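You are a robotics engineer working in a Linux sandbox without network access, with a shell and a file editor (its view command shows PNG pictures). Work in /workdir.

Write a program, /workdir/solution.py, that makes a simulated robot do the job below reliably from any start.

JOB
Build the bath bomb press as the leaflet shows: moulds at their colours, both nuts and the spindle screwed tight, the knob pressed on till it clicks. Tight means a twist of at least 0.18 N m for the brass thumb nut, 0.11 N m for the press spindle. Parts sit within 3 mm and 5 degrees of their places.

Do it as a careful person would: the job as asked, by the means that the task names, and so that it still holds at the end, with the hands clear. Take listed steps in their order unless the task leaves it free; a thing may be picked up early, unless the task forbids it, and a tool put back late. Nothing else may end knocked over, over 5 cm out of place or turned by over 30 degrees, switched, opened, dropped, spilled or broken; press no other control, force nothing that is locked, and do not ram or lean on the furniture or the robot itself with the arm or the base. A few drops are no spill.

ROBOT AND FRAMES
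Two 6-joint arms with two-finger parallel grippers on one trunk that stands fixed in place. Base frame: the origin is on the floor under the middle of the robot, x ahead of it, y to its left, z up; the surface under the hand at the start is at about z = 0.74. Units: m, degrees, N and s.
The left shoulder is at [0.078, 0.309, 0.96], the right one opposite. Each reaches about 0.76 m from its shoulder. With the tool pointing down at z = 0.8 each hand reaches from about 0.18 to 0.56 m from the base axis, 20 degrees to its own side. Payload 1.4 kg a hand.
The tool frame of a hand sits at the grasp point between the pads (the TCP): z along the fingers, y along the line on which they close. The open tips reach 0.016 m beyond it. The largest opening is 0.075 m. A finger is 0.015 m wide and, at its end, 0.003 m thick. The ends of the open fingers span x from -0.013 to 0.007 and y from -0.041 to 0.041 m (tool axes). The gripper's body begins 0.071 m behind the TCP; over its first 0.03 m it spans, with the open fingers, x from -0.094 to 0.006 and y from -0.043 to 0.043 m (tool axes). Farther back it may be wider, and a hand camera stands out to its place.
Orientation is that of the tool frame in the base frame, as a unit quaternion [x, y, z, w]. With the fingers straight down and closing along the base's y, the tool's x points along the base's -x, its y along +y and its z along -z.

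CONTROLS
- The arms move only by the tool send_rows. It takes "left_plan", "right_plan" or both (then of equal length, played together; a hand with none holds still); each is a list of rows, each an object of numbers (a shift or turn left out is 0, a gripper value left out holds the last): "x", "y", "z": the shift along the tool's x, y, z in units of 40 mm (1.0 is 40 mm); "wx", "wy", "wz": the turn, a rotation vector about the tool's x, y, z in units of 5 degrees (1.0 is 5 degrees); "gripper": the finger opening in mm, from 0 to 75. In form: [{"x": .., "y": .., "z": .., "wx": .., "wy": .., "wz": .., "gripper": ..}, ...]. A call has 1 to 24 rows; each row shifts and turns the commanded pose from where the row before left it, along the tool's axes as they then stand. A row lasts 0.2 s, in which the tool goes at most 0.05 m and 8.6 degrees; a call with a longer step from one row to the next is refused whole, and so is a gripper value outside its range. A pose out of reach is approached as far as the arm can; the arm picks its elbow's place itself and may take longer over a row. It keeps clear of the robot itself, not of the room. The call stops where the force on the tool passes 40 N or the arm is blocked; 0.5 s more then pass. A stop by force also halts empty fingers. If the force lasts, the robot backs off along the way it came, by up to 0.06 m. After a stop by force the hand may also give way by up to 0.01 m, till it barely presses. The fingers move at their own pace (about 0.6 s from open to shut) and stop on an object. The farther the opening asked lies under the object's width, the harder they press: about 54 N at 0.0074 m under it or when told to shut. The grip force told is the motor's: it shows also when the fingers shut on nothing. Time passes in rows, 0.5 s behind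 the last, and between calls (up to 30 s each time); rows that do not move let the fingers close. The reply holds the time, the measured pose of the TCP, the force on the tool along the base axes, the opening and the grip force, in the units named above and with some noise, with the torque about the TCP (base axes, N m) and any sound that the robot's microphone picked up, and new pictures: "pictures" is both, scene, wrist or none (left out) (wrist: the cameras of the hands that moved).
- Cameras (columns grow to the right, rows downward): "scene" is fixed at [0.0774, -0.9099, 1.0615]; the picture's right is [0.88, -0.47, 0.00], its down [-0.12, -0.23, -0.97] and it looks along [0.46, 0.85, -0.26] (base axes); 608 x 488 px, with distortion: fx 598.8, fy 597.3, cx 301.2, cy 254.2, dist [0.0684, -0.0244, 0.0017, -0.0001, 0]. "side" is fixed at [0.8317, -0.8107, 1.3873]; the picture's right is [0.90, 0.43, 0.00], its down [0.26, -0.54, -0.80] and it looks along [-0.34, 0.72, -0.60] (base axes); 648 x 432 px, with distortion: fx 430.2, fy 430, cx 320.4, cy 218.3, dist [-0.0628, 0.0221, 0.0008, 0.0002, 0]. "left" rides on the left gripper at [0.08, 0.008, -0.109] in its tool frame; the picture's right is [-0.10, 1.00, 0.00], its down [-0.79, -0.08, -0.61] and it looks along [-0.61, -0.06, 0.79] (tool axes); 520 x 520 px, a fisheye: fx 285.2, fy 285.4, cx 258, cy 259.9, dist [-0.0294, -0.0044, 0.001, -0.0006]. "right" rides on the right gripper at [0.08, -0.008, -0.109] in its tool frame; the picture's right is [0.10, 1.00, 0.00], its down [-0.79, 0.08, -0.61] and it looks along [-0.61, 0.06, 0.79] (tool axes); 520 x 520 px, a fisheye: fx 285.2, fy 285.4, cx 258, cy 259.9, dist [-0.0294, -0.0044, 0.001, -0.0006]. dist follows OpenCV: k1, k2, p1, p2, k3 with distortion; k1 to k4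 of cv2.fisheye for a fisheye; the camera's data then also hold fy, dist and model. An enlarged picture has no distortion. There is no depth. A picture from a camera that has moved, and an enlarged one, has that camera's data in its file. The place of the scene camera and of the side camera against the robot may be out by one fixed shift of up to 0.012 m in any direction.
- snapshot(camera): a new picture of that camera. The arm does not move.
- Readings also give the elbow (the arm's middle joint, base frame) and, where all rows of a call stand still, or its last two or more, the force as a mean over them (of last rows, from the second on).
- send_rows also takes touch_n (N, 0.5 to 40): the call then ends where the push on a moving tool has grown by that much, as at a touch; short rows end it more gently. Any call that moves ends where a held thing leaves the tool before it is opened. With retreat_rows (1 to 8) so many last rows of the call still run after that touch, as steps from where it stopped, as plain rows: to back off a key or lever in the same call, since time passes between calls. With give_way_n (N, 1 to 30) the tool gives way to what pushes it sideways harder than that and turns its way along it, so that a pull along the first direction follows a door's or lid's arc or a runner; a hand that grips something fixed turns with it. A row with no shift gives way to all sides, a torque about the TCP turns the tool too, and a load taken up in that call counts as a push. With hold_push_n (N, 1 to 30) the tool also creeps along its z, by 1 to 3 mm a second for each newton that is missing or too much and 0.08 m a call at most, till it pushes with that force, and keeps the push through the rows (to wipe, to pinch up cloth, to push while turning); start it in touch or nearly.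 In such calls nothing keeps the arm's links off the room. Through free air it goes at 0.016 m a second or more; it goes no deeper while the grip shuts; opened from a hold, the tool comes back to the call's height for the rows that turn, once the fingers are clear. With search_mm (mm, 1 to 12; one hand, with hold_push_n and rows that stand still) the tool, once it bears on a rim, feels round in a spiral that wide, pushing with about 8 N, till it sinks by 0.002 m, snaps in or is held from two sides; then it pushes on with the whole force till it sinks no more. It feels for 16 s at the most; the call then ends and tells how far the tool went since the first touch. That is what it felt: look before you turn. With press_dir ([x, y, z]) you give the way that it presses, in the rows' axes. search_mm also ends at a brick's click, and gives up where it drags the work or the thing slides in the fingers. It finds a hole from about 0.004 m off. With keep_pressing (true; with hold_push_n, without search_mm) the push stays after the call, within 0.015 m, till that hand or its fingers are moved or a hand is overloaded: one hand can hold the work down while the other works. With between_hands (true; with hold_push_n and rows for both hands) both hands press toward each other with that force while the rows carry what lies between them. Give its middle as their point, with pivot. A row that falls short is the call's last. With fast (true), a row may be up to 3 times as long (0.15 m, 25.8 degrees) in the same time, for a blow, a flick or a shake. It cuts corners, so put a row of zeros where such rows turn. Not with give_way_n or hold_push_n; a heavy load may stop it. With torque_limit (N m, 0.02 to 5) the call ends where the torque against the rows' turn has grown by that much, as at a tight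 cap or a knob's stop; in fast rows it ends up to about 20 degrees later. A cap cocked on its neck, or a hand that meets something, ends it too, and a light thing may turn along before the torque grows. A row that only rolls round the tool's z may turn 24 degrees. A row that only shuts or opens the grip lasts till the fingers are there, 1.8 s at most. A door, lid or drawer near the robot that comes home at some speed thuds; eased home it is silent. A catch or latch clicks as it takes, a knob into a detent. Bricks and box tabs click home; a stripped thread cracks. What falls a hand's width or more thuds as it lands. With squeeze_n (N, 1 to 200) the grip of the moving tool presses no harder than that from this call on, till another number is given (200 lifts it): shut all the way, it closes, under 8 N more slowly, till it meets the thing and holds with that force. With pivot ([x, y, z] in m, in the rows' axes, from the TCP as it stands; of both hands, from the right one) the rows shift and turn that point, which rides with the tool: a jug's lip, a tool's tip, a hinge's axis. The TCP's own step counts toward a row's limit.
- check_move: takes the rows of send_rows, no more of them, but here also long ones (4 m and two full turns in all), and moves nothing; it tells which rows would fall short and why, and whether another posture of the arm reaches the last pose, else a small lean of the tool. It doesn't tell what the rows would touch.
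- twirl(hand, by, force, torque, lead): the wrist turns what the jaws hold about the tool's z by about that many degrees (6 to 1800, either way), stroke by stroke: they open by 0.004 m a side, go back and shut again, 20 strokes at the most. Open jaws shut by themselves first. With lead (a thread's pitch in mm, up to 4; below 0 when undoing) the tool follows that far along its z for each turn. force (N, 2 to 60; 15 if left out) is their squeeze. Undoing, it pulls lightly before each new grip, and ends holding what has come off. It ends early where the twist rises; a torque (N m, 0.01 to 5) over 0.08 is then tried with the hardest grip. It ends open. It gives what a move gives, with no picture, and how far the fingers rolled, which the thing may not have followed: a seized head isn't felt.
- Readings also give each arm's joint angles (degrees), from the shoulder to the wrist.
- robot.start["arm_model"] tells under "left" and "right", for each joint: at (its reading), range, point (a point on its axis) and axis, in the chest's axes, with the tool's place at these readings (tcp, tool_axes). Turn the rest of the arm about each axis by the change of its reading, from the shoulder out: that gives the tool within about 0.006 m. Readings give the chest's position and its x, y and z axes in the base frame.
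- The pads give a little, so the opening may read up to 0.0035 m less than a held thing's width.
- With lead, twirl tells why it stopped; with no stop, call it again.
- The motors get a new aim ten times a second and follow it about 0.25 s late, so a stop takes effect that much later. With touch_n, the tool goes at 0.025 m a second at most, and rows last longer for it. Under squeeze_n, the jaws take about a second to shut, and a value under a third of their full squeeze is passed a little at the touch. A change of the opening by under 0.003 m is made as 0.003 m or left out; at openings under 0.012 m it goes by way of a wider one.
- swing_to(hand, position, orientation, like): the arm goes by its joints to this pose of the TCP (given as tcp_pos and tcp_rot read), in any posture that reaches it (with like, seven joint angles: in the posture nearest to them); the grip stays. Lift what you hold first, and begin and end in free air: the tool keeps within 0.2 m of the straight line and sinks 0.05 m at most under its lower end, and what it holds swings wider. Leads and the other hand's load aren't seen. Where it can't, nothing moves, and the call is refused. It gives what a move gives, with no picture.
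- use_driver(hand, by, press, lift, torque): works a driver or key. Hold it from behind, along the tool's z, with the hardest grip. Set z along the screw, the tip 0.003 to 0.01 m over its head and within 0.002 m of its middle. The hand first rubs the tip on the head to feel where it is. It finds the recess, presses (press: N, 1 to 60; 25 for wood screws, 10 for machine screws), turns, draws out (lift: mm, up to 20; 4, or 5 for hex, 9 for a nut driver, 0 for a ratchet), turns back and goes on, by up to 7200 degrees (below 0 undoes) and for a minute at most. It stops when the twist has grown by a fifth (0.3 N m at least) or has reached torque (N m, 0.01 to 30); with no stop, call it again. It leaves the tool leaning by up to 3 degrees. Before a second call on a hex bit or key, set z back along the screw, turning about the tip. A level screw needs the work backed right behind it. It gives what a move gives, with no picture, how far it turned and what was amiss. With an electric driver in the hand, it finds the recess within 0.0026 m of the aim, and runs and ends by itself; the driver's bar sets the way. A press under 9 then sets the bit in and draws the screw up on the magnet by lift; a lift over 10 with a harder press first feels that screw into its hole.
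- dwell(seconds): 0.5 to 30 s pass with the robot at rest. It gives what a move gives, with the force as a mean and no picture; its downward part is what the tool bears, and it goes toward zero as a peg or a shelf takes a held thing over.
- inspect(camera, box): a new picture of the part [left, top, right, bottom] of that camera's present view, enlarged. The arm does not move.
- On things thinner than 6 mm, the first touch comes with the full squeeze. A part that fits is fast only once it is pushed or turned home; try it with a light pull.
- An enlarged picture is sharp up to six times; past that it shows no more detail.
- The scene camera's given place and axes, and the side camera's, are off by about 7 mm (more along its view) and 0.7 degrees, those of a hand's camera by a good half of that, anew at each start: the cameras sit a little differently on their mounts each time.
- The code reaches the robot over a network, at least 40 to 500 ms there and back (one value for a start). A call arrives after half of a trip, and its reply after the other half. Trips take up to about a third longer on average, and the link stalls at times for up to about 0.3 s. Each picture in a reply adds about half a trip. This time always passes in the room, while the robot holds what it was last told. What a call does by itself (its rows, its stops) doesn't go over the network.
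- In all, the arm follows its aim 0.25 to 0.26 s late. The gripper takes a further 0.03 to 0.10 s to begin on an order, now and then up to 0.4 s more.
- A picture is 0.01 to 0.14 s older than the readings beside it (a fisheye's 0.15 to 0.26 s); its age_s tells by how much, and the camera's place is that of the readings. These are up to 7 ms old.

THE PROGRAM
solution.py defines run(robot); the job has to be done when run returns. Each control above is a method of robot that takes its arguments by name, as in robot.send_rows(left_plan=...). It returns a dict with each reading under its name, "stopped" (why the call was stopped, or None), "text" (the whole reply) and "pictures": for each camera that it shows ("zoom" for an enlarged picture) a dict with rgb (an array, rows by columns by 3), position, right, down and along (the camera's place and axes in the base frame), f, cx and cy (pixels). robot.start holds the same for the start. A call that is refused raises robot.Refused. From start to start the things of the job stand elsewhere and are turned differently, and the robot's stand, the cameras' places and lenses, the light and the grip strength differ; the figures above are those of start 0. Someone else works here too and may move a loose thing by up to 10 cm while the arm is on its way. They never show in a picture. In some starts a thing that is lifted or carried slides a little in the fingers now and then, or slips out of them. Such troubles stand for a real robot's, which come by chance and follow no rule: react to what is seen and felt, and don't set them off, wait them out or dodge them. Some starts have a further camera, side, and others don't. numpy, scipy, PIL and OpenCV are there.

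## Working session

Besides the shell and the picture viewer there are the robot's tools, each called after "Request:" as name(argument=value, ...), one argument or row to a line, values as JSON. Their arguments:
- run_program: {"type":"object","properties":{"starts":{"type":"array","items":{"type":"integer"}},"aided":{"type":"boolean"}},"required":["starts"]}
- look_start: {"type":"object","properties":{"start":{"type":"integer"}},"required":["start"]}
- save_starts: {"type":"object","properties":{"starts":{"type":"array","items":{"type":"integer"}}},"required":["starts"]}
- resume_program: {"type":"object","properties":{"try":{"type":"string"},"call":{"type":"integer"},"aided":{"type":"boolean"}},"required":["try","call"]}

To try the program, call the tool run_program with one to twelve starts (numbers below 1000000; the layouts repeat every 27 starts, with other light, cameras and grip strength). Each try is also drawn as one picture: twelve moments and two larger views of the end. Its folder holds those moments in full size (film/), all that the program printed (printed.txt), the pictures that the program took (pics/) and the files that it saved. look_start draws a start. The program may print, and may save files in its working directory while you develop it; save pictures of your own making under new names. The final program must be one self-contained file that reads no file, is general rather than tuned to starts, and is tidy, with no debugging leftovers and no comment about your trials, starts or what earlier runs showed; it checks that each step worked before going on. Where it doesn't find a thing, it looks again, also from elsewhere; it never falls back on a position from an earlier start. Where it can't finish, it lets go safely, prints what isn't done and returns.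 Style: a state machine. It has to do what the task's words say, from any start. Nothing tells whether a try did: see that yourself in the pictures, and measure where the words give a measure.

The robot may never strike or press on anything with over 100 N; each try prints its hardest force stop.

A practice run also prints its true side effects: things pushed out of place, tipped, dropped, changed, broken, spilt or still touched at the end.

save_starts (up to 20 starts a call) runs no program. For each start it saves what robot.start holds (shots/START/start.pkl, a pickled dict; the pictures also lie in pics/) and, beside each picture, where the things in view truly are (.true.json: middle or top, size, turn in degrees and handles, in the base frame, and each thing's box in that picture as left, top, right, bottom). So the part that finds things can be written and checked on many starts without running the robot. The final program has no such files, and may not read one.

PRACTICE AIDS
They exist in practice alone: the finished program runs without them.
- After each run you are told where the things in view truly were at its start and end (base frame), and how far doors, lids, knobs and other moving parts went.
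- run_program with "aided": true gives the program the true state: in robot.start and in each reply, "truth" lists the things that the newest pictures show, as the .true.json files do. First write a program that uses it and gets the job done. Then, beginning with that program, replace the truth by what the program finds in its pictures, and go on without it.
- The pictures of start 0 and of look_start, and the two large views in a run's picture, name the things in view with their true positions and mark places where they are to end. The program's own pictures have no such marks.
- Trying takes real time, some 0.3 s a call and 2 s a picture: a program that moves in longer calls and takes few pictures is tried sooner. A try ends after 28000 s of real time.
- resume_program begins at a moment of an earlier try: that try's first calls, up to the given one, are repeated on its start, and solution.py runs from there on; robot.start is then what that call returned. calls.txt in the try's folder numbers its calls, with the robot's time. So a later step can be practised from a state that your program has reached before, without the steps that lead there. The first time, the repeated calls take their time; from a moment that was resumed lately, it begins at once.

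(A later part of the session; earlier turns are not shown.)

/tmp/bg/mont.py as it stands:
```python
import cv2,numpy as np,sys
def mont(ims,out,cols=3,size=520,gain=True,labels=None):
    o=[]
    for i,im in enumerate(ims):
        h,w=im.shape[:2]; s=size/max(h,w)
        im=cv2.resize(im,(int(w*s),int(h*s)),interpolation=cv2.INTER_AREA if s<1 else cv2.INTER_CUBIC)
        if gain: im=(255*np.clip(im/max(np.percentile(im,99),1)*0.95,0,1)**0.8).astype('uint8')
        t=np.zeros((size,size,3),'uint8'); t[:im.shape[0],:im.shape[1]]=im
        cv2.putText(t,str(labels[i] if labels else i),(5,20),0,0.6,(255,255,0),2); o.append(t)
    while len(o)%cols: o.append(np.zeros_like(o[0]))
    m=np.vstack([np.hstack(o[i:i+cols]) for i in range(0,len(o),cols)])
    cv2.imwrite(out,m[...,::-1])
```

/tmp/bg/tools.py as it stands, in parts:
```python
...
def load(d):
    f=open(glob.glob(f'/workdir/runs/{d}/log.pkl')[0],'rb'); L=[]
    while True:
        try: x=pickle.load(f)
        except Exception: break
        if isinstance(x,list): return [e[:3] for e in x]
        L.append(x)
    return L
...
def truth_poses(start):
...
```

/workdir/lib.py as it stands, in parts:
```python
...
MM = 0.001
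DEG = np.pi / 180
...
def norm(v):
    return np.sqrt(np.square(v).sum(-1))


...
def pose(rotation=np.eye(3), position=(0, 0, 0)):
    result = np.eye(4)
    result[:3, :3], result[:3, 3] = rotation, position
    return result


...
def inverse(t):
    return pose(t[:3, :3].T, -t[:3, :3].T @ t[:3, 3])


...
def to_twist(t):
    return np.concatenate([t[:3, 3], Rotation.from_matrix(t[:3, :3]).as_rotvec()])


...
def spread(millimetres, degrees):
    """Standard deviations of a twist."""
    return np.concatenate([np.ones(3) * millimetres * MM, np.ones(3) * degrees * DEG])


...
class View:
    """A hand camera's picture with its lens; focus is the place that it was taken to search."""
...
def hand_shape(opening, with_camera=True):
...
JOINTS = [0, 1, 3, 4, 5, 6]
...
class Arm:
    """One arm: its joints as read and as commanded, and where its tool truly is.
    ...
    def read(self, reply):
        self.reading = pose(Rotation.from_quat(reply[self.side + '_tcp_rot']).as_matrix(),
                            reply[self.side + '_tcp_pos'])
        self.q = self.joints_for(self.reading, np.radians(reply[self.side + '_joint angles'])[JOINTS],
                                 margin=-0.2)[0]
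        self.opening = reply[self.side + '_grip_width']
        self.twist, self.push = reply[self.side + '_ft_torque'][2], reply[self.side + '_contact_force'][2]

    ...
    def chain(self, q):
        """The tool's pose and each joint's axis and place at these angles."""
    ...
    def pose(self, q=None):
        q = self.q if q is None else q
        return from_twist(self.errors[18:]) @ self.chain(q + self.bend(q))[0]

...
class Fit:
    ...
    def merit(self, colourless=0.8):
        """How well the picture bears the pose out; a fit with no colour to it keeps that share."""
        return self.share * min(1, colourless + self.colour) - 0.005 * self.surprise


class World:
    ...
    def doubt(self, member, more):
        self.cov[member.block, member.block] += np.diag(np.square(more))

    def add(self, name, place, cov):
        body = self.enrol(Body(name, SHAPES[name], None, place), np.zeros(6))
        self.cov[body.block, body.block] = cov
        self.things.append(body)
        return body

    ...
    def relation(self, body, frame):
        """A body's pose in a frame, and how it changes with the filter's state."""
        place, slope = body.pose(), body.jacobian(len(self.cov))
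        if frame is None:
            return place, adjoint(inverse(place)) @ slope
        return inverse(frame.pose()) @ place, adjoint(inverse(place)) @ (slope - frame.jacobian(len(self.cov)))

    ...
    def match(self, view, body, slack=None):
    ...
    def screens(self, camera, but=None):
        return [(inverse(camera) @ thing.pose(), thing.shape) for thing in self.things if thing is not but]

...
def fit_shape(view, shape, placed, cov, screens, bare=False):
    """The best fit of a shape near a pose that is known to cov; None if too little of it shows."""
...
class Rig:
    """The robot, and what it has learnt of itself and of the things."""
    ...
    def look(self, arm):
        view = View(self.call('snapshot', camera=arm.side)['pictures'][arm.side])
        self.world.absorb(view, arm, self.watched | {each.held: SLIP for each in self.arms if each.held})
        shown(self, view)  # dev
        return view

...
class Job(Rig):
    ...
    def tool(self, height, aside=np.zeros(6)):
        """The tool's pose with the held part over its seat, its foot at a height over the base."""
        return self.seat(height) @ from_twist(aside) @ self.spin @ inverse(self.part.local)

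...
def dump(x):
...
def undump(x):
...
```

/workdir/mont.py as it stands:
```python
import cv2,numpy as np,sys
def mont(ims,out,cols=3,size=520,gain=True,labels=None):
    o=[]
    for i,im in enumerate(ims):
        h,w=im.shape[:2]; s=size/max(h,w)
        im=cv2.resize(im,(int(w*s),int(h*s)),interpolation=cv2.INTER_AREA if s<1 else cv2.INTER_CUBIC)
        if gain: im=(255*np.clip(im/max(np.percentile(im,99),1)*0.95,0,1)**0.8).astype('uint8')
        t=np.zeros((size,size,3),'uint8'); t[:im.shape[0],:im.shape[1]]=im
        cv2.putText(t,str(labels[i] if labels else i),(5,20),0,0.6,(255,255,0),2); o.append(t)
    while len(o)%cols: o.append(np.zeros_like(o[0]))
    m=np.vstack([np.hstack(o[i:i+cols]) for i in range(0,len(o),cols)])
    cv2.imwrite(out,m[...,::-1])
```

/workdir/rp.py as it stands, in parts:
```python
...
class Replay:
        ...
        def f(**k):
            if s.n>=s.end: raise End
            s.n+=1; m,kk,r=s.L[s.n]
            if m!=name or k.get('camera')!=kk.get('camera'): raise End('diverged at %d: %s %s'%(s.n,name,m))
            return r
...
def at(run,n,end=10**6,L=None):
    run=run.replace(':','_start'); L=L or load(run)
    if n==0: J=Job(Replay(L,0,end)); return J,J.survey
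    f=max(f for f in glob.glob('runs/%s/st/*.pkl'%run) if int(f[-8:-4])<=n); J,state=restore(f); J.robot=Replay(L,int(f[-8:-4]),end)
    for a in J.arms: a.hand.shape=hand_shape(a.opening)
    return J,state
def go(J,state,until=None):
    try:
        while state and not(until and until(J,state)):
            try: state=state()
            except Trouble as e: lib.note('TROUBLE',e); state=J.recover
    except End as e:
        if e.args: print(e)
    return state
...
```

```bash
cd /workdir && cat calib.py | head -70; cat truth.py; python - <<'EOF'
from tools import *
from lib import JOINTS
import glob
R=[]
for d in sorted(glob.glob('runs/02[023]_start*')):
    L=load(d[5:]); r=[]
    for n,k,x in L:
        for s in 'left','right':
            if n=='send_rows' and s+'_plan' in k: r.append((x[s+'_joint angles'][3],np.linalg.norm(x[s+'_contact_force'])))
    r=np.array(r); print(d[5:],*['%d-%d:%d/%.0f'%(a,b,m.sum(),r[m,1].max()) for a,b in ((0,36),(36,39),(39,42),(42,45),(45,50),(50,60)) for m in [(r[:,0]>=a)&(r[:,0]<b)] if m.any()])
EOF
```

```text
import pickle,sys
from shapes0 import *
from mont import *
np.set_printoptions(precision=2,suppress=True,linewidth=170)
def orient_maps(v,sig):
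    I=v.img**(0.5/GAM); gx=cv2.Sobel(I,cv2.CV_32F,1,0)/8; gy=cv2.Sobel(I,cv2.CV_32F,0,1)/8; M=[]
    for a in np.arange(8)*np.pi/8:
        g=np.linalg.norm(gx*np.cos(a)+gy*np.sin(a),axis=2); h=np.linalg.norm(-gx*np.sin(a)+gy*np.cos(a),axis=2)
        g=np.clip(g-h,0,None); M.append(cv2.GaussianBlur(g/(g+0.4),(0,0),sig))
    return np.array(M)
def coarse(v,Tc,O,S,side,w):
    M=orient_maps(v,1.5); V=visible(v,Tc,O,S,side,w); X=np.vstack([x[1] for x in V])[::2]; T=np.vstack([x[2] for x in V])[::2]
    uv=v.project(X); t=v.project(X+1e-4*T)-uv; b=np.round((np.arctan2(t[:,1],t[:,0])+np.pi/2)/(np.pi/8)).astype(int)%8
    best=(-1,)
    for dz in (-0.008,0,0.008):
      for c in np.radians(np.arange(-6,6.1,1.5)):
        g=np.radians(np.arange(-7,7.1,0.5)); W=np.array([[a,bb,c] for a in g for bb in g]); R=Rot.from_rotvec(W).as_matrix()
        u=np.clip(np.round(v.project(np.einsum('hij,nj->hni',R,X+[0,0,dz]))).astype(int),0,519)
        sc=M[b[None],u[...,1],u[...,0]].mean(1); i=sc.argmax()
        if sc[i]>best[0]: best=(sc[i],R[i],dz)
    return Tc@inv(pose(best[1])@pose(p=(0,0,best[2])))
def measure(v,Tc,O,S,side,w,reach):
    V=visible(v,Tc,O,S,side,w); out=[]
    for idx,Xc,Tg,tag in V:
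        if len(idx)==0: out.append(None); continue
        uv,n,off,st=search(v,Xc,Tg,reach); e=uv+n*off[:,None]; r=v.rays(e); m=unit(np.cross(v.rays(e+np.c_[n[:,1],-n[:,0]]),r))
        sc=1/np.abs((m*v.rays(e+n)).sum(1)); ok=st>0.12
        out.append((idx[ok],(m*sc[:,None])[ok],np.minimum(st/0.5,1)[ok],tag[ok],e[ok]))
    return out
def resid(Tc,O,S,Ms):
    r=[]
    for (k,T,_),M in zip(O,Ms):
        if M is None: continue
        X=S[k].points(app(inv(T),Tc[:3,3]))[0][M[0]]; r.append((unit(app(inv(Tc)@T,X))*M[1]).sum(1))
    return np.concatenate(r)
def step(T,d): return pose(rv(d[3:])@T[:3,:3],T[:3,3]+d[:3])
def camfit(v,Tc,O,S,side,w,reaches):
    for reach in reaches:
        Ms=measure(v,Tc,O,S,side,w,reach); ww=np.concatenate([M[2] for M in Ms if M is not None])
        r=resid(Tc,O,S,Ms); J=np.array([(resid(step(Tc,d*1e-5),O,S,Ms)-r)/1e-5 for d in np.eye(6)]).T; d=np.zeros(6)
        for it in range(6):
            W=ww/(1+((r+J@d)/(0.25*reach))**2); d=-np.linalg.solve(J.T@(J*W[:,None]),J.T@(W*r))
        Tc=step(Tc,d)
    return Tc,np.mean(np.abs(r+J@d)<0.7),len(r)
if __name__=='__main__':
    st=int(sys.argv[1]); L=pickle.load(open(f'runs/005_start{st}/log.pkl','rb')); D=dict(D0); S=build(D); O=scene(st); F=[]
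    for i,(n,k,r,t) in enumerate(L):
        for c,p in r.get('pictures',{}).items():
            if c in('left','right'):
                v=View(p); w=r[c+'_grip_width']; Tc=coarse(v,v.read,O,S,c,w); Tc,inl,N=camfit(v,Tc,O,S,c,w,(6,5,4,3,2))
                F.append([i,c,v,w,Tc,inl]); 
    names=[k for k in D if k not in('Lh','Uh','Sh','Th','Nt','Nb')]
    for outer,reach in enumerate((3,3,2,2,2,1.5)):
        nd,no,nc=len(names),len(O),len(F); n=nd+4*no+6*nc; H=np.zeros((n,n)); g=np.zeros(n); Sd=[build({**D,k:D[k]+0.01}) for k in names]; S=build(D); tot=[]
        for ci,f in enumerate(F):
            i,c,v,w,Tc,_=f; Ms=measure(v,Tc,O,S,c,w,reach); ww=np.concatenate([M[2] for M in Ms if M is not None]); r=resid(Tc,O,S,Ms); J=np.zeros((len(r),n))
            for j,s in enumerate(Sd): J[:,j]=(resid(Tc,O,s,Ms)-r)/0.01
            own=np.concatenate([np.full(len(M[0]),j) for j,M in enumerate(Ms) if M is not None])
            for a,ax in enumerate((0,1,2,5)):
                dj=(resid(Tc,[[k,step(T,np.eye(6)[ax]*1e-5),_] for k,T,_ in O],S,Ms)-r)/1e-5
                J[np.arange(len(r)),nd+4*own+a]=dj
            for a in range(6): J[:,nd+4*no+6*ci+a]=(resid(step(Tc,np.eye(6)[a]*1e-5),O,S,Ms)-r)/1e-5
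            W=ww/(1+(r/(0.3*reach))**2); H+=J.T@(J*W[:,None]); g+=J.T@(W*r); tot.append(r); f[5]=np.mean(np.abs(r)<0.7)
        O0=scene(st); H[np.arange(nd),np.arange(nd)]+=0.5
        for j,(o,o0) in enumerate(zip(O,O0)):
            e=np.r_[o[1][:3,3]-o0[1][:3,3],0]; sg=np.array([3e-4,3e-4,5e-5 if o[0]!='base' else 1e-3,0.01]); k=nd+4*j+np.arange(4); H[k,k]+=1/sg**2; g[k]+=e/sg**2
        d=-np.linalg.solve(H,g)
        for j,k in enumerate(names): D[k]+=d[j]
        for j,o in enumerate(O): x=d[nd+4*j:nd+4*j+4]; o[1]=step(o[1],np.r_[x[:3],0,0,x[3] if o[0] in('base','plate','bar') else 0])
        for j,f in enumerate(F): f[4]=step(f[4],d[nd+4*no+6*j:nd+4*no+6*j+6])
import json,glob
def things(s):
    th={}
    for f in glob.glob(f'/workdir/shots/{s}/pics/*.true.json'):
        for t in json.load(open(f))['things']:
            th[(t['name'],tuple(t['centre']))]=t
    return [th[k] for k in sorted(th)]
020_start27 0-36:4/3 36-39:2/3 39-42:2/1 42-45:6/2 45-50:5/2 50-60:4/2
020_start29 0-36:7/9 36-39:2/1 39-42:9/7 42-45:8/7 45-50:21/6 50-60:42/6
020_start36 36-39:2/2 39-42:7/4 42-45:11/4 45-50:28/5 50-60:61/6
020_start51 42-45:1/10 50-60:4/19
022_start27 39-42:5/5 42-45:11/6 45-50:10/4 50-60:29/6
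022_start28 0-36:1/5 36-39:3/3 39-42:3/5 42-45:10/6 45-50:20/8 50-60:54/7
022_start29 0-36:7/5 36-39:12/4 39-42:11/4 42-45:5/6 45-50:16/6 50-60:56/6
022_start51 36-39:1/5 39-42:14/7 42-45:10/7 45-50:5/3 50-60:32/7
023_start55 0-36:5/5 36-39:24/6 39-42:11/7 42-45:21/6 45-50:33/7 50-60:75/6
023_start56 0-36:25/8 36-39:5/8 39-42:15/7 42-45:15/7 45-50:34/5 50-60:54/7
023_start68 0-36:2/6 36-39:11/25 39-42:12/33 42-45:14/5 45-50:11/4 50-60:33/10
023_start73 0-36:15/7 36-39:12/3 39-42:15/6 42-45:23/7 45-50:27/5 50-60:86/6
```

```bash
cd /workdir && cat > t42.py <<'EOF'
from rp import *
import sys
run,a,b=sys.argv[1],int(sys.argv[2]),int(sys.argv[3]); L=load(run.replace(':','_start')); lib.shown=lambda *a:None; lib.note=lambda *a:None
oc=Rig.call
def call(s,c,**k):
    r=oc(s,c,**k)
    for arm in s.arms:
        if arm.side+'_plan' in k and s.robot.n>=a: print(s.robot.n,arm.side[0],'q',arm.q/DEG,'goal-q',(arm.goal-arm.q)/DEG,'aim-q',(arm.aim-arm.q)/DEG,'read',arm.reading[:3,3]/MM,'F',r[arm.side+'_contact_force'],r[arm.side+'_ft_torque'])
    return r
Rig.call=call
cps=sorted(int(f[-8:-4]) for f in glob.glob('runs/%s/st/*.pkl'%run.replace(':','_start')))
for c,d in zip(cps,cps[1:]+[b]):
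    if d>a and c<b:
        J,state=at(run,c,min(d,b),L); go(J,state)
EOF
python t42.py 023:68 386 441; python - <<'EOF'
from tools import *
L=load('023_start68'); print(L[0][2]['arm_model']['right']['range']); print(L[430][2]['text']); print(L[391][2]['text'])
EOF
```

```text
387 l q [-23.36   9.84  96.08  72.99  90.3  -20.62] goal-q [ 0.41  0.05 -0.15  0.03 -0.11  0.34] aim-q [ 0.28  0.26 -0.73  0.07 -0.11  0.13] read [311.  426.2 969.7] F [-0.6, -0.3, -0.6] [0.04, -0.02, 0.0]
388 r q [ 17.36  64.07  42.65  59.75  82.81 109.36] goal-q [ 0.25  0.5  -0.97  1.05 -0.29  0.06] aim-q [ 0.19  0.96 -1.41  0.49 -0.26  0.09] read [593.2 -68.4 838.5] F [-3.0, -0.5, -1.3] [-0.08, -0.01, 0.03]
390 r q [ 17.54  64.52  42.86  60.09  82.86 109.55] goal-q [-0.18 -0.45 -0.21 -0.34 -0.05 -0.19] aim-q [ 0.01  0.51 -1.62  0.15 -0.3  -0.1 ] read [589.6 -67.8 832.5] F [-2.7, -0.8, -0.1] [-0.04, 0.0, 0.02]
391 r q [ 17.59  64.29  38.98  57.82  82.88 109.6 ] goal-q [-0.09  0.46 -6.79 12.87 -0.03 -0.09] aim-q [ 0.01  1.42 -8.2  13.72 -0.14 -0.11] read [613.  -60.  860.2] F [1.4, 0.7, 0.1] [-0.06, -0.01, 0.03]
392 r q [ 17.57  64.07  39.02  58.93  82.85 109.69] goal-q [ 0.02  0.22 -0.04 -1.11  0.03 -0.09] aim-q [ 0.02  0.22 -0.04 -1.11  0.03 -0.09] read [609.3 -61.3 860.5] F [2.7, 0.6, 0.4] [0.01, -0.03, -0.02]
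393 r q [ 17.33  60.83  36.62  63.3   82.53 109.59] goal-q [ 0.09 -0.61 -0.4   2.48  0.3  -0.05] aim-q [-0.02 -0.36 -0.61  2.66  0.17 -0.18] read [606.4 -63.8 900.8] F [-1.7, -0.9, -0.9] [0.03, -0.23, 0.02]
395 r q [ 40.9   67.26  35.38  61.63 130.38 -11.49] goal-q [  2.63 -21.48  71.56 -92.21  -3.13 -48.5 ] aim-q [  2.83 -21.84  71.37 -89.91  -2.95 -48.67] read [533.2 -41.5 867.7] F [-4.0, -3.8, -0.7] [0.03, 0.01, -0.03]
396 r q [ 43.95  43.83 106.33 -26.   127.63 -59.08] goal-q [-0.42  1.95  0.6  -4.57 -0.39 -0.91] aim-q [-0.22  1.58  0.41 -2.28 -0.2  -1.08] read [522.  -37.2 846.5] F [1.5, 0.4, 0.0] [0.02, -0.03, -0.01]
398 r q [ 44.    43.87 107.65 -26.65 127.7  -59.26] goal-q [-0.05 -0.04 -1.32  0.64 -0.06  0.18] aim-q [-0.27  1.54 -0.91 -1.63 -0.27 -0.9 ] read [517.7 -41.  840.8] F [0.3, 1.2, 1.0] [0.02, 0.04, -0.01]
399 r q [ 43.79  36.83 107.44 -18.52 127.51 -59.67] goal-q [ 0.18  0.1  -0.73 -0.18  0.17  0.39] aim-q [-0.11  1.18 -0.74 -2.09  0.1  -0.7 ] read [515.6 -45.2 882.6] F [0.8, -0.1, 0.0] [-0.01, 0.01, 0.01]
401 r q [20.07 66.08 41.34 64.32 85.43 75.23] goal-q [-2.4  -2.1   1.57 -4.88 -3.14 34.1 ] aim-q [-2.66 -0.92  1.24 -7.33 -2.92 33.66] read [544.1 -63.9 815.4] F [1.9, 1.9, -0.8] [0.09, -0.45, 0.02]
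402 r q [ 17.55  65.08  42.64  58.36  82.29 108.74] goal-q [ 0.13 -1.1   0.27  1.09  0.    0.59] aim-q [-0.14  0.07 -0.06 -1.37  0.21  0.15] read [594.5 -64.3 830.8] F [2.9, 2.2, 0.7] [0.04, 0.02, 0.03]
404 r q [ 41.12  72.39  33.43  61.11 131.11 -10.87] goal-q [  3.3  -22.9   60.38 -70.49   1.56 -40.9 ] aim-q [  3.38 -22.33  60.32 -71.86   1.52 -40.99] read [531.8 -41.6 832.3] F [-0.1, -0.3, -0.9] [-0.04, 0.02, 0.0]
405 r q [ 44.7   50.52  93.22  -7.31 132.67 -50.89] goal-q [-0.28 -1.04  0.59 -2.07 -0.   -0.88] aim-q [-0.2  -0.46  0.54 -3.44 -0.04 -0.97] read [523.8 -34.9 821.3] F [3.5, 3.0, -1.7] [-0.02, 0.01, -0.01]
407 r q [ 44.74  49.41  94.07  -8.54 132.49 -51.1 ] goal-q [-0.04  1.11 -0.86  1.23  0.18  0.21] aim-q [-0.24  0.65 -0.32 -2.21  0.14 -0.76] read [524.5 -33.4 828.5] F [2.2, 1.9, -0.6] [0.05, 0.07, 0.0]
408 r q [ 44.63  41.91  93.09  -2.24 132.38 -51.2 ] goal-q [ 0.08  1.49 -0.17  0.95  0.1   0.08] aim-q [-0.18  0.53 -0.05 -2.13  0.06 -0.91] read [527.1 -32.  887.5] F [0.8, -0.2, -0.1] [0.02, 0.01, -0.01]
410 r q [19.34 66.84 38.8  63.37 83.77 80.6 ] goal-q [-1.73 -3.61  5.69 -5.16 -1.71 28.54] aim-q [-2.07 -3.08  6.06 -7.65 -1.39 27.89] read [560.9 -59.4 823.9] F [-7.1, -2.3, -1.8] [0.19, -0.56, 0.01]
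411 r q [ 17.37  63.84  44.21  57.61  82.09 108.21] goal-q [ 0.23 -0.61  0.28  0.6  -0.03  0.93] aim-q [-0.11 -0.08  0.65 -1.88  0.28  0.28] read [593.7 -65.7 835.2] F [3.9, 1.2, 0.7] [-0.03, 0.02, -0.01]
413 r q [ 18.11  64.76  47.29  54.17  82.24 109.95] goal-q [ 0.09  0.13 -1.51  0.43  0.08  0.19] aim-q [ 0.2   0.54 -0.86 -1.46  0.37  0.47] read [590.  -60.  813.3] F [1.5, 1.1, -0.8] [0.02, 0.03, 0.01]
415 r q [ 17.86  67.56  37.03  57.9   82.44 109.44] goal-q [-0.01  2.66 -1.66  1.92 -0.06 -0.18] aim-q [-0.03  3.21 -2.94  0.82  0.31  0.04] read [612.  -56.  838.9] F [-6.6, -1.2, -0.2] [0.01, -0.01, -0.01]
416 r q [ 17.96  66.43  37.51  59.28  82.28 109.26] goal-q [-0.1   1.13 -0.48 -1.39  0.16  0.17] aim-q [-0.02  0.63 -0.06 -1.75 -0.1   0.17] read [606.7 -56.1 845.7] F [-0.8, 0.2, 0.0] [0.01, 0.01, -0.01]
417 r q [ 17.87  66.45  38.55  58.43  82.1  109.19] goal-q [ 0.08 -0.02 -1.05  0.85  0.18  0.07] aim-q [ 0.08 -0.02 -1.05  0.85  0.18  0.07] read [606.  -56.7 840.8] F [3.1, 0.2, 0.9] [-0.06, 0.06, -0.02]
418 r q [ 17.74  62.08  37.97  63.19  81.71 109.13] goal-q [-0.02 -0.38 -0.39  1.17  0.38 -0.09] aim-q [-0.13 -0.13 -0.6   1.35  0.25 -0.22] read [598.  -59.6 881.4] F [0.3, 0.1, -0.5] [0.06, 0.02, -0.02]
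420 r q [ 41.31  67.5   39.42  55.75 131.96 -12.18] goal-q [  2.51 -21.01  67.9  -88.07  -3.99 -48.07] aim-q [  2.61 -21.14  67.6  -87.07  -3.73 -48.27] read [537.3 -37.8 851.6] F [5.5, 4.5, -1.0] [0.04, 0.03, 0.0]
421 r q [ 43.95  46.24 106.22 -31.08 128.59 -60.06] goal-q [-0.12  0.25  1.1  -1.24 -0.61 -0.18] aim-q [-0.03  0.12  0.8  -0.24 -0.35 -0.38] read [526.6 -35.7 840.5] F [0.9, -0.4, 0.4] [-0.04, -0.01, 0.03]
423 r q [ 43.85  46.25 107.27 -32.2  128.2  -60.44] goal-q [ 0.1  -0.01 -1.05  1.12  0.39  0.38] aim-q [ 0.07  0.11 -0.24  0.88  0.04 -0.01] read [524.8 -37.8 837.4] F [-0.4, -0.1, 0.2] [0.0, -0.03, -0.01]
424 r q [ 43.64  39.1  107.77 -25.09 127.97 -60.62] goal-q [ 0.18 -0.04 -0.89  0.53  0.2   0.16] aim-q [-0.07 -0.42 -0.39  0.65 -0.16 -0.24] read [523.  -41.6 878.6] F [0.0, 0.5, -1.2] [0.02, -0.02, -0.02]
426 r q [20.25 65.82 36.25 61.31 85.58 75.95] goal-q [-2.58 -1.7   6.25 -1.75 -3.33 33.36] aim-q [-2.66 -2.12  6.28 -1.47 -3.24 33.38] read [575.8 -50.7 845.9] F [-5.5, -2.0, -2.9] [0.27, -0.79, 0.02]
427 r q [ 17.71  64.19  42.13  59.67  81.94 109.12] goal-q [-0.04 -0.07  0.37 -0.11  0.31  0.2 ] aim-q [-0.12 -0.5   0.4   0.18  0.4   0.21] read [592.7 -62.2 841.2] F [2.8, 1.5, 0.8] [-0.05, 0.04, 0.04]
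429 r q [ 17.7   64.06  43.22  59.33  82.   109.21] goal-q [ 0.02  0.13 -1.08  0.34 -0.06 -0.09] aim-q [-0.1  -0.36 -0.68  0.52  0.34  0.12] read [590.2 -63.4 836.8] F [2.9, -0.3, -0.1] [0.02, 0.01, 0.01]
430 r q [ 17.49  61.68  36.48  60.9   81.92 109.4 ] goal-q [ 0.16  2.76 -4.25  9.18  0.08 -0.24] aim-q [ 0.04  2.77 -4.27  9.71  0.47 -0.16] read [613.  -58.2 897.6] F [-8.4, -3.0, -2.0] [0.11, -0.42, -0.01]
431 r q [ 17.49  61.17  37.58  60.01  81.46 109.76] goal-q [ 0.    0.51 -1.11  0.89  0.46 -0.36] aim-q [ 0.    0.01 -0.69  0.53  0.21 -0.22] read [612.9 -57.  898.1] F [2.0, 0.0, 0.1] [-0.03, 0.03, -0.01]
432 r q [ 17.43  60.93  38.2   59.59  81.29 109.73] goal-q [ 0.06  0.24 -0.61  0.42  0.17  0.02] aim-q [ 0.06  0.24 -0.61  0.42  0.17  0.02] read [612.7 -57.2 897.7] F [-1.2, 0.3, 0.0] [-0.02, -0.02, 0.0]
433 r q [ 17.12  57.08  38.04  61.56  81.13 109.37] goal-q [ 0.15  1.83 -6.27  6.67  0.14  0.2 ] aim-q [ 0.04  2.08 -6.48  6.85  0.01  0.07] read [610.  -60.9 934.2] F [-20.1, -6.1, -8.3] [0.07, -0.32, -0.01]
435 r q [ 17.24  57.9   40.93  59.68  80.87 108.56] goal-q [  22.1   -16.31   29.92    1.12   26.   -181.24] aim-q [  22.36  -14.72   23.85    7.61   26.26 -181.17] read [606.  -59.9 911.6] F [3.9, 1.2, 0.4] [-0.06, 0.02, 0.02]
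436 r q [ 17.29  58.92  40.02  61.36  81.03 108.52] goal-q [-0.05 -1.02  0.91 -1.68 -0.16  0.04] aim-q [-0.05 -1.02  0.91 -1.68 -0.16  0.04] read [602. -61. 904.] F [5.2, 2.2, 0.4] [0.01, 0.02, 0.0]
437 r q [ 17.08  55.39  37.81  60.87  80.97 108.5 ] goal-q [ 0.04  1.79 -4.8   9.43  0.03 -0.14] aim-q [-0.07  2.04 -5.01  9.61  0.08 -0.27] read [612.8 -59.8 953.9] F [-22.5, -6.2, -8.6] [0.17, -0.55, 0.0]
438 r q [ 17.24  56.73  41.01  59.42  81.17 108.37] goal-q [-0.17 -1.34 -3.2   1.44 -0.2   0.13] aim-q [ 0.02 -1.84 -2.78  1.08 -0.38  0.39] read [607.7 -60.1 922.9] F [5.8, 1.2, 1.1] [-0.02, -0.04, 0.02]
439 r q [ 17.32  57.46  40.64  60.89  81.26 108.53] goal-q [-0.08 -0.72  0.36 -1.47 -0.1  -0.16] aim-q [-0.08 -0.72  0.36 -1.47 -0.1  -0.16] read [603.1 -61.  915.3] F [6.9, 1.6, 0.0] [0.0, 0.02, -0.02]
440 r q [ 17.17  55.32  38.66  62.08  81.26 108.53] goal-q [-0.02  0.87 -5.97  8.21 -0.03 -0.17] aim-q [-0.13  1.12 -6.18  8.39  0.   -0.3 ] read [606.4 -61.6 946.6] F [-29.5, -8.8, -12.1] [0.18, -0.49, -0.02]
441 r q [ 17.36  54.56  37.85  63.21  81.4  108.8 ] goal-q [-0.18  0.77  0.81 -1.12 -0.14 -0.27] aim-q [ 0.04  0.27  1.23 -1.48 -0.15 -0.01] read [604.4 -60.7 957.1] F [-1.6, 0.4, 0.0] [0.01, -0.04, 0.0]
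[[-148.0, 173.0], [-88.0, 118.0], [0.0, 0.0], [2.0, 175.0], [-88.0, 88.0], [2.0, 178.0], [-118.0, 118.0]]
clock: 811.0
left_tcp_pos: [0.3112, 0.4263, 0.9698]
left_tcp_rot: [-0.024, 1.0, 0.006, 0.008]
left_contact_force: [0.5, -0.3, 0.2]
left_ft_torque: [-0.01, 0.02, 0.03]
left_grip_width: 0.0317
left_gripper_force: 0.0
left_joint angles: [-23.3, 9.9, 0.0, 96.0, 73.0, 90.4, -20.5]
left_elbow: [0.1198, 0.3258, 1.2199]
right_tcp_pos: [0.613, -0.0582, 0.8976]
right_tcp_rot: [0.696, 0.691, 0.193, 0.019]
right_contact_force: [-8.4, -3.0, -2.0]
right_ft_torque: [0.11, -0.42, -0.01]
right_grip_width: 0.0685
right_gripper_force: 0.1
right_joint angles: [17.5, 61.7, 0.0, 36.4, 61.0, 81.9, 109.3]
right_elbow: [0.301, -0.2239, 1.085]
right joints allow a turn about the tool's z of: [0.0, -10.0]
chest position: [-0.0001, -0.0001, 0.96]
chest axes: [[1.0, 0.0, 0.0], [0.0, 1.0, 0.0], [0.0, 0.0, 1.0]]
stops so far: 1, the hardest at 40 N
clock: 697.4
left_tcp_pos: [0.3113, 0.4262, 0.9698]
left_tcp_rot: [-0.024, 1.0, 0.006, 0.008]
left_contact_force: [-1.0, -0.2, -0.6]
left_ft_torque: [0.0, 0.0, -0.01]
left_grip_width: 0.0317
left_gripper_force: 0.0
left_joint angles: [-23.3, 9.9, 0.0, 96.0, 73.0, 90.4, -20.5]
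left_elbow: [0.1198, 0.3258, 1.2199]
right_tcp_pos: [0.613, -0.06, 0.8602]
right_tcp_rot: [0.701, 0.691, 0.174, 0.018]
right_contact_force: [1.4, 0.7, 0.1]
right_ft_torque: [-0.06, -0.01, 0.03]
right_grip_width: 0.0682
right_gripper_force: 0.0
right_joint angles: [17.6, 64.0, 0.0, 39.6, 57.4, 82.8, 109.6]
right_elbow: [0.3051, -0.222, 1.0759]
right joints allow a turn about the tool's z of: [0.0, -10.0]
chest position: [-0.0001, -0.0001, 0.96]
chest axes: [[1.0, 0.0, 0.0], [0.0, 1.0, 0.0], [0.0, 0.0, 1.0]]
stops so far: 1, the hardest at 40 N
stopped in row 7 (right hand): the force on the tool passed its limit at 40 N (the readings are from after the stop); the commanded pose is now the measured one
```

```bash
cd /workdir && python - <<'EOF'
from tools import *
from lib import JOINTS
import glob
for d in sorted(glob.glob('runs/02[023]_start*')):
    L=load(d[5:]); r=[]
    for i,(n,k,x) in enumerate(L):
        for s in 'left','right':
            if n=='send_rows' and s+'_plan' in k:
                q=np.array(x[s+'_joint angles'])[JOINTS]
                if q[2]<48 and q[3]>60 : r.append('%d%s[%d %d %d %d %d]F%.0f'%(i,s[0],*q[1:],np.linalg.norm(x[s+'_contact_force'])))
    print(d[5:],*r[:22])
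L=load('023_start68')
print([ (i,np.round(x['right_joint angles']).astype(int).tolist()[1:]) for i,(n,k,x) in enumerate(L) if 'right_plan' in k and x['right_joint angles'][4]>64][:30])
EOF
```

```text
020_start27
020_start29 20l[59 45 77 90 -76]F2 21l[59 45 77 90 -78]F6 23l[61 43 77 90 56]F3 24l[61 45 76 90 82]F3 29l[60 45 76 90 -77]F1 33l[60 41 80 75 -95]F1 211l[16 39 87 134 45]F1 241l[59 43 79 90 77]F7 290l[60 45 75 90 98]F2 390r[55 34 85 75 84]F6
020_start36 13r[50 43 77 97 29]F4 16r[52 41 63 84 -17]F3 188l[60 46 71 88 -47]F1 216l[61 44 72 87 74]F0 240l[59 47 71 88 -54]F3 690r[67 40 78 97 -54]F1 880r[65 47 68 91 -78]F1 882r[68 47 66 90 -79]F1 883r[68 47 65 90 -79]F1 884r[68 47 65 91 -78]F2 885r[66 43 71 91 -78]F1 888l[67 36 73 87 42]F2 890l[66 45 64 87 42]F2 892l[70 42 64 86 42]F2 894l[70 43 64 86 42]F2 896l[70 42 64 86 42]F2 897l[69 43 63 86 42]F1 898l[68 42 66 86 42]F3 965r[66 36 77 106 -98]F2 967r[65 45 69 106 -98]F0 969r[67 45 67 106 -99]F1 971r[67 45 67 106 -99]F2
020_start51 213l[70 43 79 81 -46]F10
022_start27 7l[47 45 86 84 -44]F1 344r[53 39 83 74 86]F4 352r[72 40 60 71 104]F5
022_start28 22r[64 39 72 87 -28]F2 26r[61 42 62 100 53]F4 27r[63 38 65 101 57]F3 252l[59 47 70 90 34]F2 273r[60 47 72 107 -79]F3 331r[50 47 82 68 72]F5 332r[69 42 63 57 92]F2
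022_start29 7l[46 46 83 84 -46]F1 13r[49 44 74 95 27]F6 338r[51 40 83 76 78]F4 401r[68 38 70 113 -32]F4 419r[67 39 64 75 53]F3 431r[70 35 69 113 -34]F5
022_start51 217l[60 47 75 89 103]F3 218l[60 47 75 89 103]F1 292r[51 40 60 92 3]F5 350r[66 39 63 81 105]F2 352r[68 40 61 82 105]F1 363r[71 37 63 82 106]F5
023_start55 133l[63 44 66 104 -105]F2 135l[64 44 63 105 -105]F1 137l[65 43 63 105 -105]F0 143l[68 45 60 105 -106]F2 145l[68 45 60 105 -106]F1 146l[68 43 63 105 -106]F1 251l[60 45 71 89 71]F1 271l[62 42 72 90 21]F0 273l[62 47 67 89 21]F1 325r[60 46 73 68 77]F1 382r[47 47 82 77 71]F4 383r[68 39 66 67 95]F1 385r[71 38 63 67 96]F4 390r[72 38 64 69 98]F4 624l[55 38 84 91 -38]F2 630l[66 41 77 83 45]F2 632l[66 46 72 82 45]F6 745r[66 43 69 103 -79]F2 747r[64 43 69 86 51]F3 748r[62 45 67 88 79]F1 752r[61 45 70 88 -52]F5 753r[61 45 69 88 -57]F6
023_start56 222l[60 46 74 90 95]F1 342r[72 36 64 60 98]F2 344r[76 33 62 59 100]F2 346r[74 37 60 59 100]F8 348r[75 35 61 59 99]F3 353r[78 33 63 61 102]F4 488r[60 35 74 76 -58]F2 492r[60 42 80 74 74]F2 494r[55 44 79 92 -59]F5 495r[53 47 77 90 -87]F3 497r[51 39 75 82 -29]F1 534l[56 32 76 116 54]F7 576l[46 47 73 91 0]F1 594r[59 41 81 74 74]F6 596r[56 43 80 92 -58]F3 597r[53 46 77 90 -87]F2 599r[51 38 75 83 -28]F2 601r[50 47 80 88 85]F3 610l[62 35 60 107 31]F6 636l[55 35 74 116 54]F2
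023_start68 225l[61 45 71 88 76]F2 227l[62 47 68 88 76]F1 246l[59 47 70 89 -54]F1 393r[60 37 62 82 109]F2 395r[67 35 61 130 -11]F6 401r[66 41 64 85 75]F3 404r[72 33 61 131 -10]F1 410r[66 39 63 83 80]F8 418r[61 38 63 81 109]F1 426r[65 36 61 85 75]F7 430r[61 36 61 81 109]F9 433r[56 38 61 81 109]F23 436r[59 39 61 80 108]F6 437r[55 37 60 81 108]F25 439r[57 40 60 81 108]F7 440r[55 39 61 81 108]F33 441r[54 37 63 81 108]F2
023_start73 7l[47 43 83 83 -43]F2 10r[46 47 73 85 -15]F2 13r[56 32 82 95 28]F0 16r[59 28 71 81 -18]F1 20l[61 41 76 90 77]F1 33r[60 39 72 100 48]F4 34r[63 34 76 101 53]F1 277l[63 40 75 89 -93]F6 279l[63 45 70 89 -96]F0 356l[60 45 72 90 -76]F1 391l[65 35 78 90 2]F0 408l[67 35 61 117 57]F2 425l[65 34 65 115 58]F1 430r[61 46 75 88 -53]F3 431r[61 45 75 88 -58]F1 439r[61 44 60 114 54]F2 452r[57 42 67 62 -58]F2 454r[57 44 64 89 0]F0 464r[56 35 75 62 -58]F0 478r[56 36 75 117 61]F2 480r[56 36 75 117 61]F2 481r[52 34 82 117 62]F1
[(38, [2, 0, 102, 66, 92, -23]), (273, [58, 0, 52, 68, 73, 72]), (275, [61, 0, 48, 66, 73, 73]), (280, [61, 0, 50, 65, 73, 73]), (282, [8, 0, 104, 65, 73, 71]), (284, [8, 0, 99, 71, 74, 71]), (286, [2, 0, 103, 66, 92, -22]), (297, [49, 0, 72, 66, 102, -26]), (347, [1, 0, 105, 65, 92, -23]), (360, [1, 0, 104, 66, 92, -23]), (401, [66, 0, 41, 64, 85, 75]), (442, [2, 0, 101, 66, 92, -22])]
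```

```bash
cd /workdir && python - <<'EOF'
from rp import *
L=load('023_start68'); a=Arm(L[0][2],'right')
for i in 388,393,410,426,427,430,431,433,437,440,441:
    r=L[i][2]; a.read(r); tool,ax,pt=a.chain(a.q); F=np.array(r['right_contact_force']); T=np.array(r['right_ft_torque'])
    print(i,a.q/DEG,'tau',(ax*(np.cross(tool[:3,3]-pt,F)+T)).sum(1),'wrist',pt[3]/MM,pt[5]/MM,r.get('right joints allow a turn about the tool\'s z of'))
print(a.points, a.axes, a.rest_tool)
EOF
```

```text
388 [ 17.36  64.07  42.65  59.75  82.81 109.36] tau [ 0.46  1.11  1.15  0.78  0.04 -0.18] wrist [ 546.06 -148.1  1062.39] [ 569.05 -136.27  956.37] [0.0, -20.0]
393 [ 17.33  60.83  36.62  63.3   82.53 109.59] tau [-0.07  0.4   0.43  0.26  0.1  -0.14] wrist [ 538.4  -150.74 1116.38] [ 571.31 -135.65 1013.45] [0.0, -10.0]
410 [19.34 66.84 38.8  63.37 83.77 80.6 ] tau [ 0.57  1.38  1.72  1.2  -0.   -0.41] wrist [ 545.7  -129.58 1055.55] [ 564.02 -119.08  948.44] [30.0, -10.0]
426 [20.25 65.82 36.25 61.31 85.58 75.95] tau [ 0.36  1.43  1.36  0.68  0.07 -0.36] wrist [ 541.17 -122.48 1075.58] [ 569.51 -109.12  970.92] [40.0, -10.0]
427 [ 17.71  64.19  42.13  59.67  81.94 109.12] tau [ 0.17 -0.77 -0.93 -0.7  -0.07  0.09] wrist [ 545.42 -144.99 1063.61] [ 569.   -132.25  957.88] [0.0, -20.0]
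430 [ 17.49  61.68  36.48  60.9   81.92 109.4 ] tau [ 0.36  1.28  1.93  1.65 -0.01 -0.43] wrist [ 540.1  -148.76 1109.83] [ 575.72 -132.33 1008.04] [0.0, -10.0]
431 [ 17.49  61.17  37.58  60.01  81.46 109.76] tau [-0.5  -0.14 -0.36 -0.37  0.16  0.09] wrist [ 539.27 -149.03 1109.26] [ 575.28 -132.18 1007.72] [0.0, -10.0]
433 [ 17.12  57.08  38.04  61.56  81.13 109.37] tau [ 1.44  5.    6.17  4.9  -0.03 -0.99] wrist [ 529.16 -155.56 1141.38] [ 568.73 -137.67 1041.38] [0.0, -10.0]
437 [ 17.08  55.39  37.81  60.87  80.97 108.5 ] tau [ 1.98  4.55  6.18  5.12 -0.27 -1.14] wrist [ 523.8  -157.57 1156.16] [ 567.66 -138.29 1058.23] [0.0, -10.0]
440 [ 17.17  55.32  38.66  62.08  81.26 108.53] tau [ 2.21  6.82  8.82  7.13 -0.16 -1.44] wrist [ 523.97 -156.67 1153.01] [ 564.57 -138.5  1053.46] [0.0, -10.0]
441 [ 17.36  54.56  37.85  63.21  81.4  108.8 ] tau [ 0.6  -0.04  0.18  0.25 -0.17 -0.07] wrist [ 520.35 -156.16 1162.74] [ 561.67 -137.71 1063.53] [0.0, -10.0]
[[ 0.06 -0.3   0.92]
 [ 0.08 -0.29  0.96]
 [ 0.15 -0.27  1.21]
 [ 0.39 -0.19  1.21]
 [ 0.43 -0.18  1.13]
 [ 0.39 -0.19  1.1 ]] [[ 0.    0.    1.  ]
 [-0.32  0.95  0.  ]
 [-0.32  0.95  0.  ]
 [-0.32  0.95  0.  ]
 [-0.95 -0.32 -0.01]
 [ 0.01  0.01 -1.  ]] [[-1.    0.    0.01  0.35]
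 [ 0.    1.    0.01 -0.19]
 [-0.01  0.01 -1.    0.97]
 [ 0.    0.    0.    1.  ]]
```

```bash
cd /workdir && cat > t43.py <<'EOF'
# per-picture true camera pose (in the run's own world frame) by fitting all static things jointly
from rp import *
import sys
run,side=sys.argv[1],sys.argv[2]; R=run.replace(':','_start'); L=load(R); lib.shown=lambda *a:None; lib.note=lambda *a:None
J0,_=at(run,int(sys.argv[3]),L=L); W0=J0.world; st=int(run.split(':')[1])
T=truth_poses(st); Bend=eval(sys.argv[4]); G=J0.base.local@inverse(Bend)   # true -> run frame
stat=[(k,G@p) for k,p in T if k in('plate','bar','nut')]
rows=[]; last=L[0][2]
for i,(n,k,r) in enumerate(L):
    if 'left_tcp_pos' in r: last=r
    if n=='snapshot' and k['camera']==side and (i<19 or i>36):
        W=undump(dump(W0)); W.things=[]; arm=W.arms[side=='right']
        for a in W.arms: a.read(last); a.held=None; a.hand.shape=hand_shape(a.opening); a.errors[12:18]=0; a.seen_from=a.q
        W.cov*=0; W.doubt(arm,np.r_[np.zeros(12),np.array([1,1.5,1.5,3,1.5,1])*DEG,spread(3,0.1)])
        for k_,p in stat+[('base',G@(Bend if i>36 else T[0][1]))]: W.add(k_,p,np.diag(spread(0.3,0.05)**2))
        v=View(r['pictures'][side]); v.arm=arm; before=arm.pose(); v.screens=[(inverse(arm.camera.local),arm.hand.shape)]
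        best=(0,None)
        for t in W.things:
            if t.name!='nut':
                placed,slope=W.relation(t,arm.camera)
                f=fit_shape(v,t.shape,placed,slope@W.cov@slope.T,v.screens+W.screens(arm.camera.pose(),t))
                if f and f.count>40 and f.merit(0.3)>best[0]: best=f.merit(0.3),t
        if best[1] is None: continue
        for t in [best[1]]+[t for t in W.things if t is not best[1]]: lib.SIGHT=0.5; t.shape.sure=0.5; W.match(v,t)
        d=to_twist(arm.pose()@inverse(before)); d[:3]=(arm.pose()-before)[:3,3]
        print(i,arm.q.round(3)/DEG//1,'tcp',d[:3]/MM,'rot',d[3:]/DEG,'dq',arm.errors[12:18]/DEG,*['%s%.2f'%(t.name[:2],t.fit.merit()) for t in W.things if t.fit],flush=True)
        rows.append((i,arm.q,arm.pose(),best[0]))
pickle.dump(rows,open('/tmp/cam.pkl','wb'))
EOF
OMP_NUM_THREADS=1 python t43.py 023:68 right 271 "shift((0.3227,0.002,0.759))"
```

```text
(no output)
```

```bash
cd /workdir && ls && wc -l src/*.py && cat build.sh
```

```text
bak
build.sh
cal0.pkl
cal13.pkl
calib.py
cl.py
dims.py
e6.py
e7.py
e8.py
ed.py
exp_head.py
fake.py
fing.py
hooks.txt
kin.py
lib.py
mont.py
old
ov.py
pics
rp.py
runs
shapes0.py
shots
solution.py
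src
start0
t10.py
t11.py
t12.py
t13.py
t14.py
t15.py
t16.py
t17.py
t18.py
t19.py
t2.py
t20.py
t21.py
t22.py
t23.py
t24.py
t25.py
t26.py
t27.py
t28.py
t29.py
t3.py
t30.py
t31.py
t32.py
t33.py
t34.py
t35.py
t36.py
t37.py
t38.py
t39.py
t4.py
t40.py
t41.py
t42.py
t43.py
t5.py
t6.py
t7.py
t8.py
t9.py
tools.py
truth.py
v
vis.py
    90 src/dev.py
    21 src/p0_head.py
    74 src/p1_geo.py
   207 src/p2_parts.py
   131 src/p2_shape.py
   105 src/p2_view.py
   150 src/p3_arm.py
   416 src/p4_world.py
   328 src/p5_plan.py
   152 src/p6_rig.py
   606 src/p7_job.py
    11 src/p8_run.py
  2291 total
#!/bin/bash
# usage: build.sh [STOP_AT] [RESUME]
cd /workdir; cat src/p0_head.py src/p1_geo.py src/p2_view.py src/p2_shape.py src/p2_parts.py src/p3_arm.py src/p4_world.py src/p[5-9]*.py src/dev.py > lib.py
echo "STOP_AT, RESUME = '$1', '$2'" >> lib.py
```

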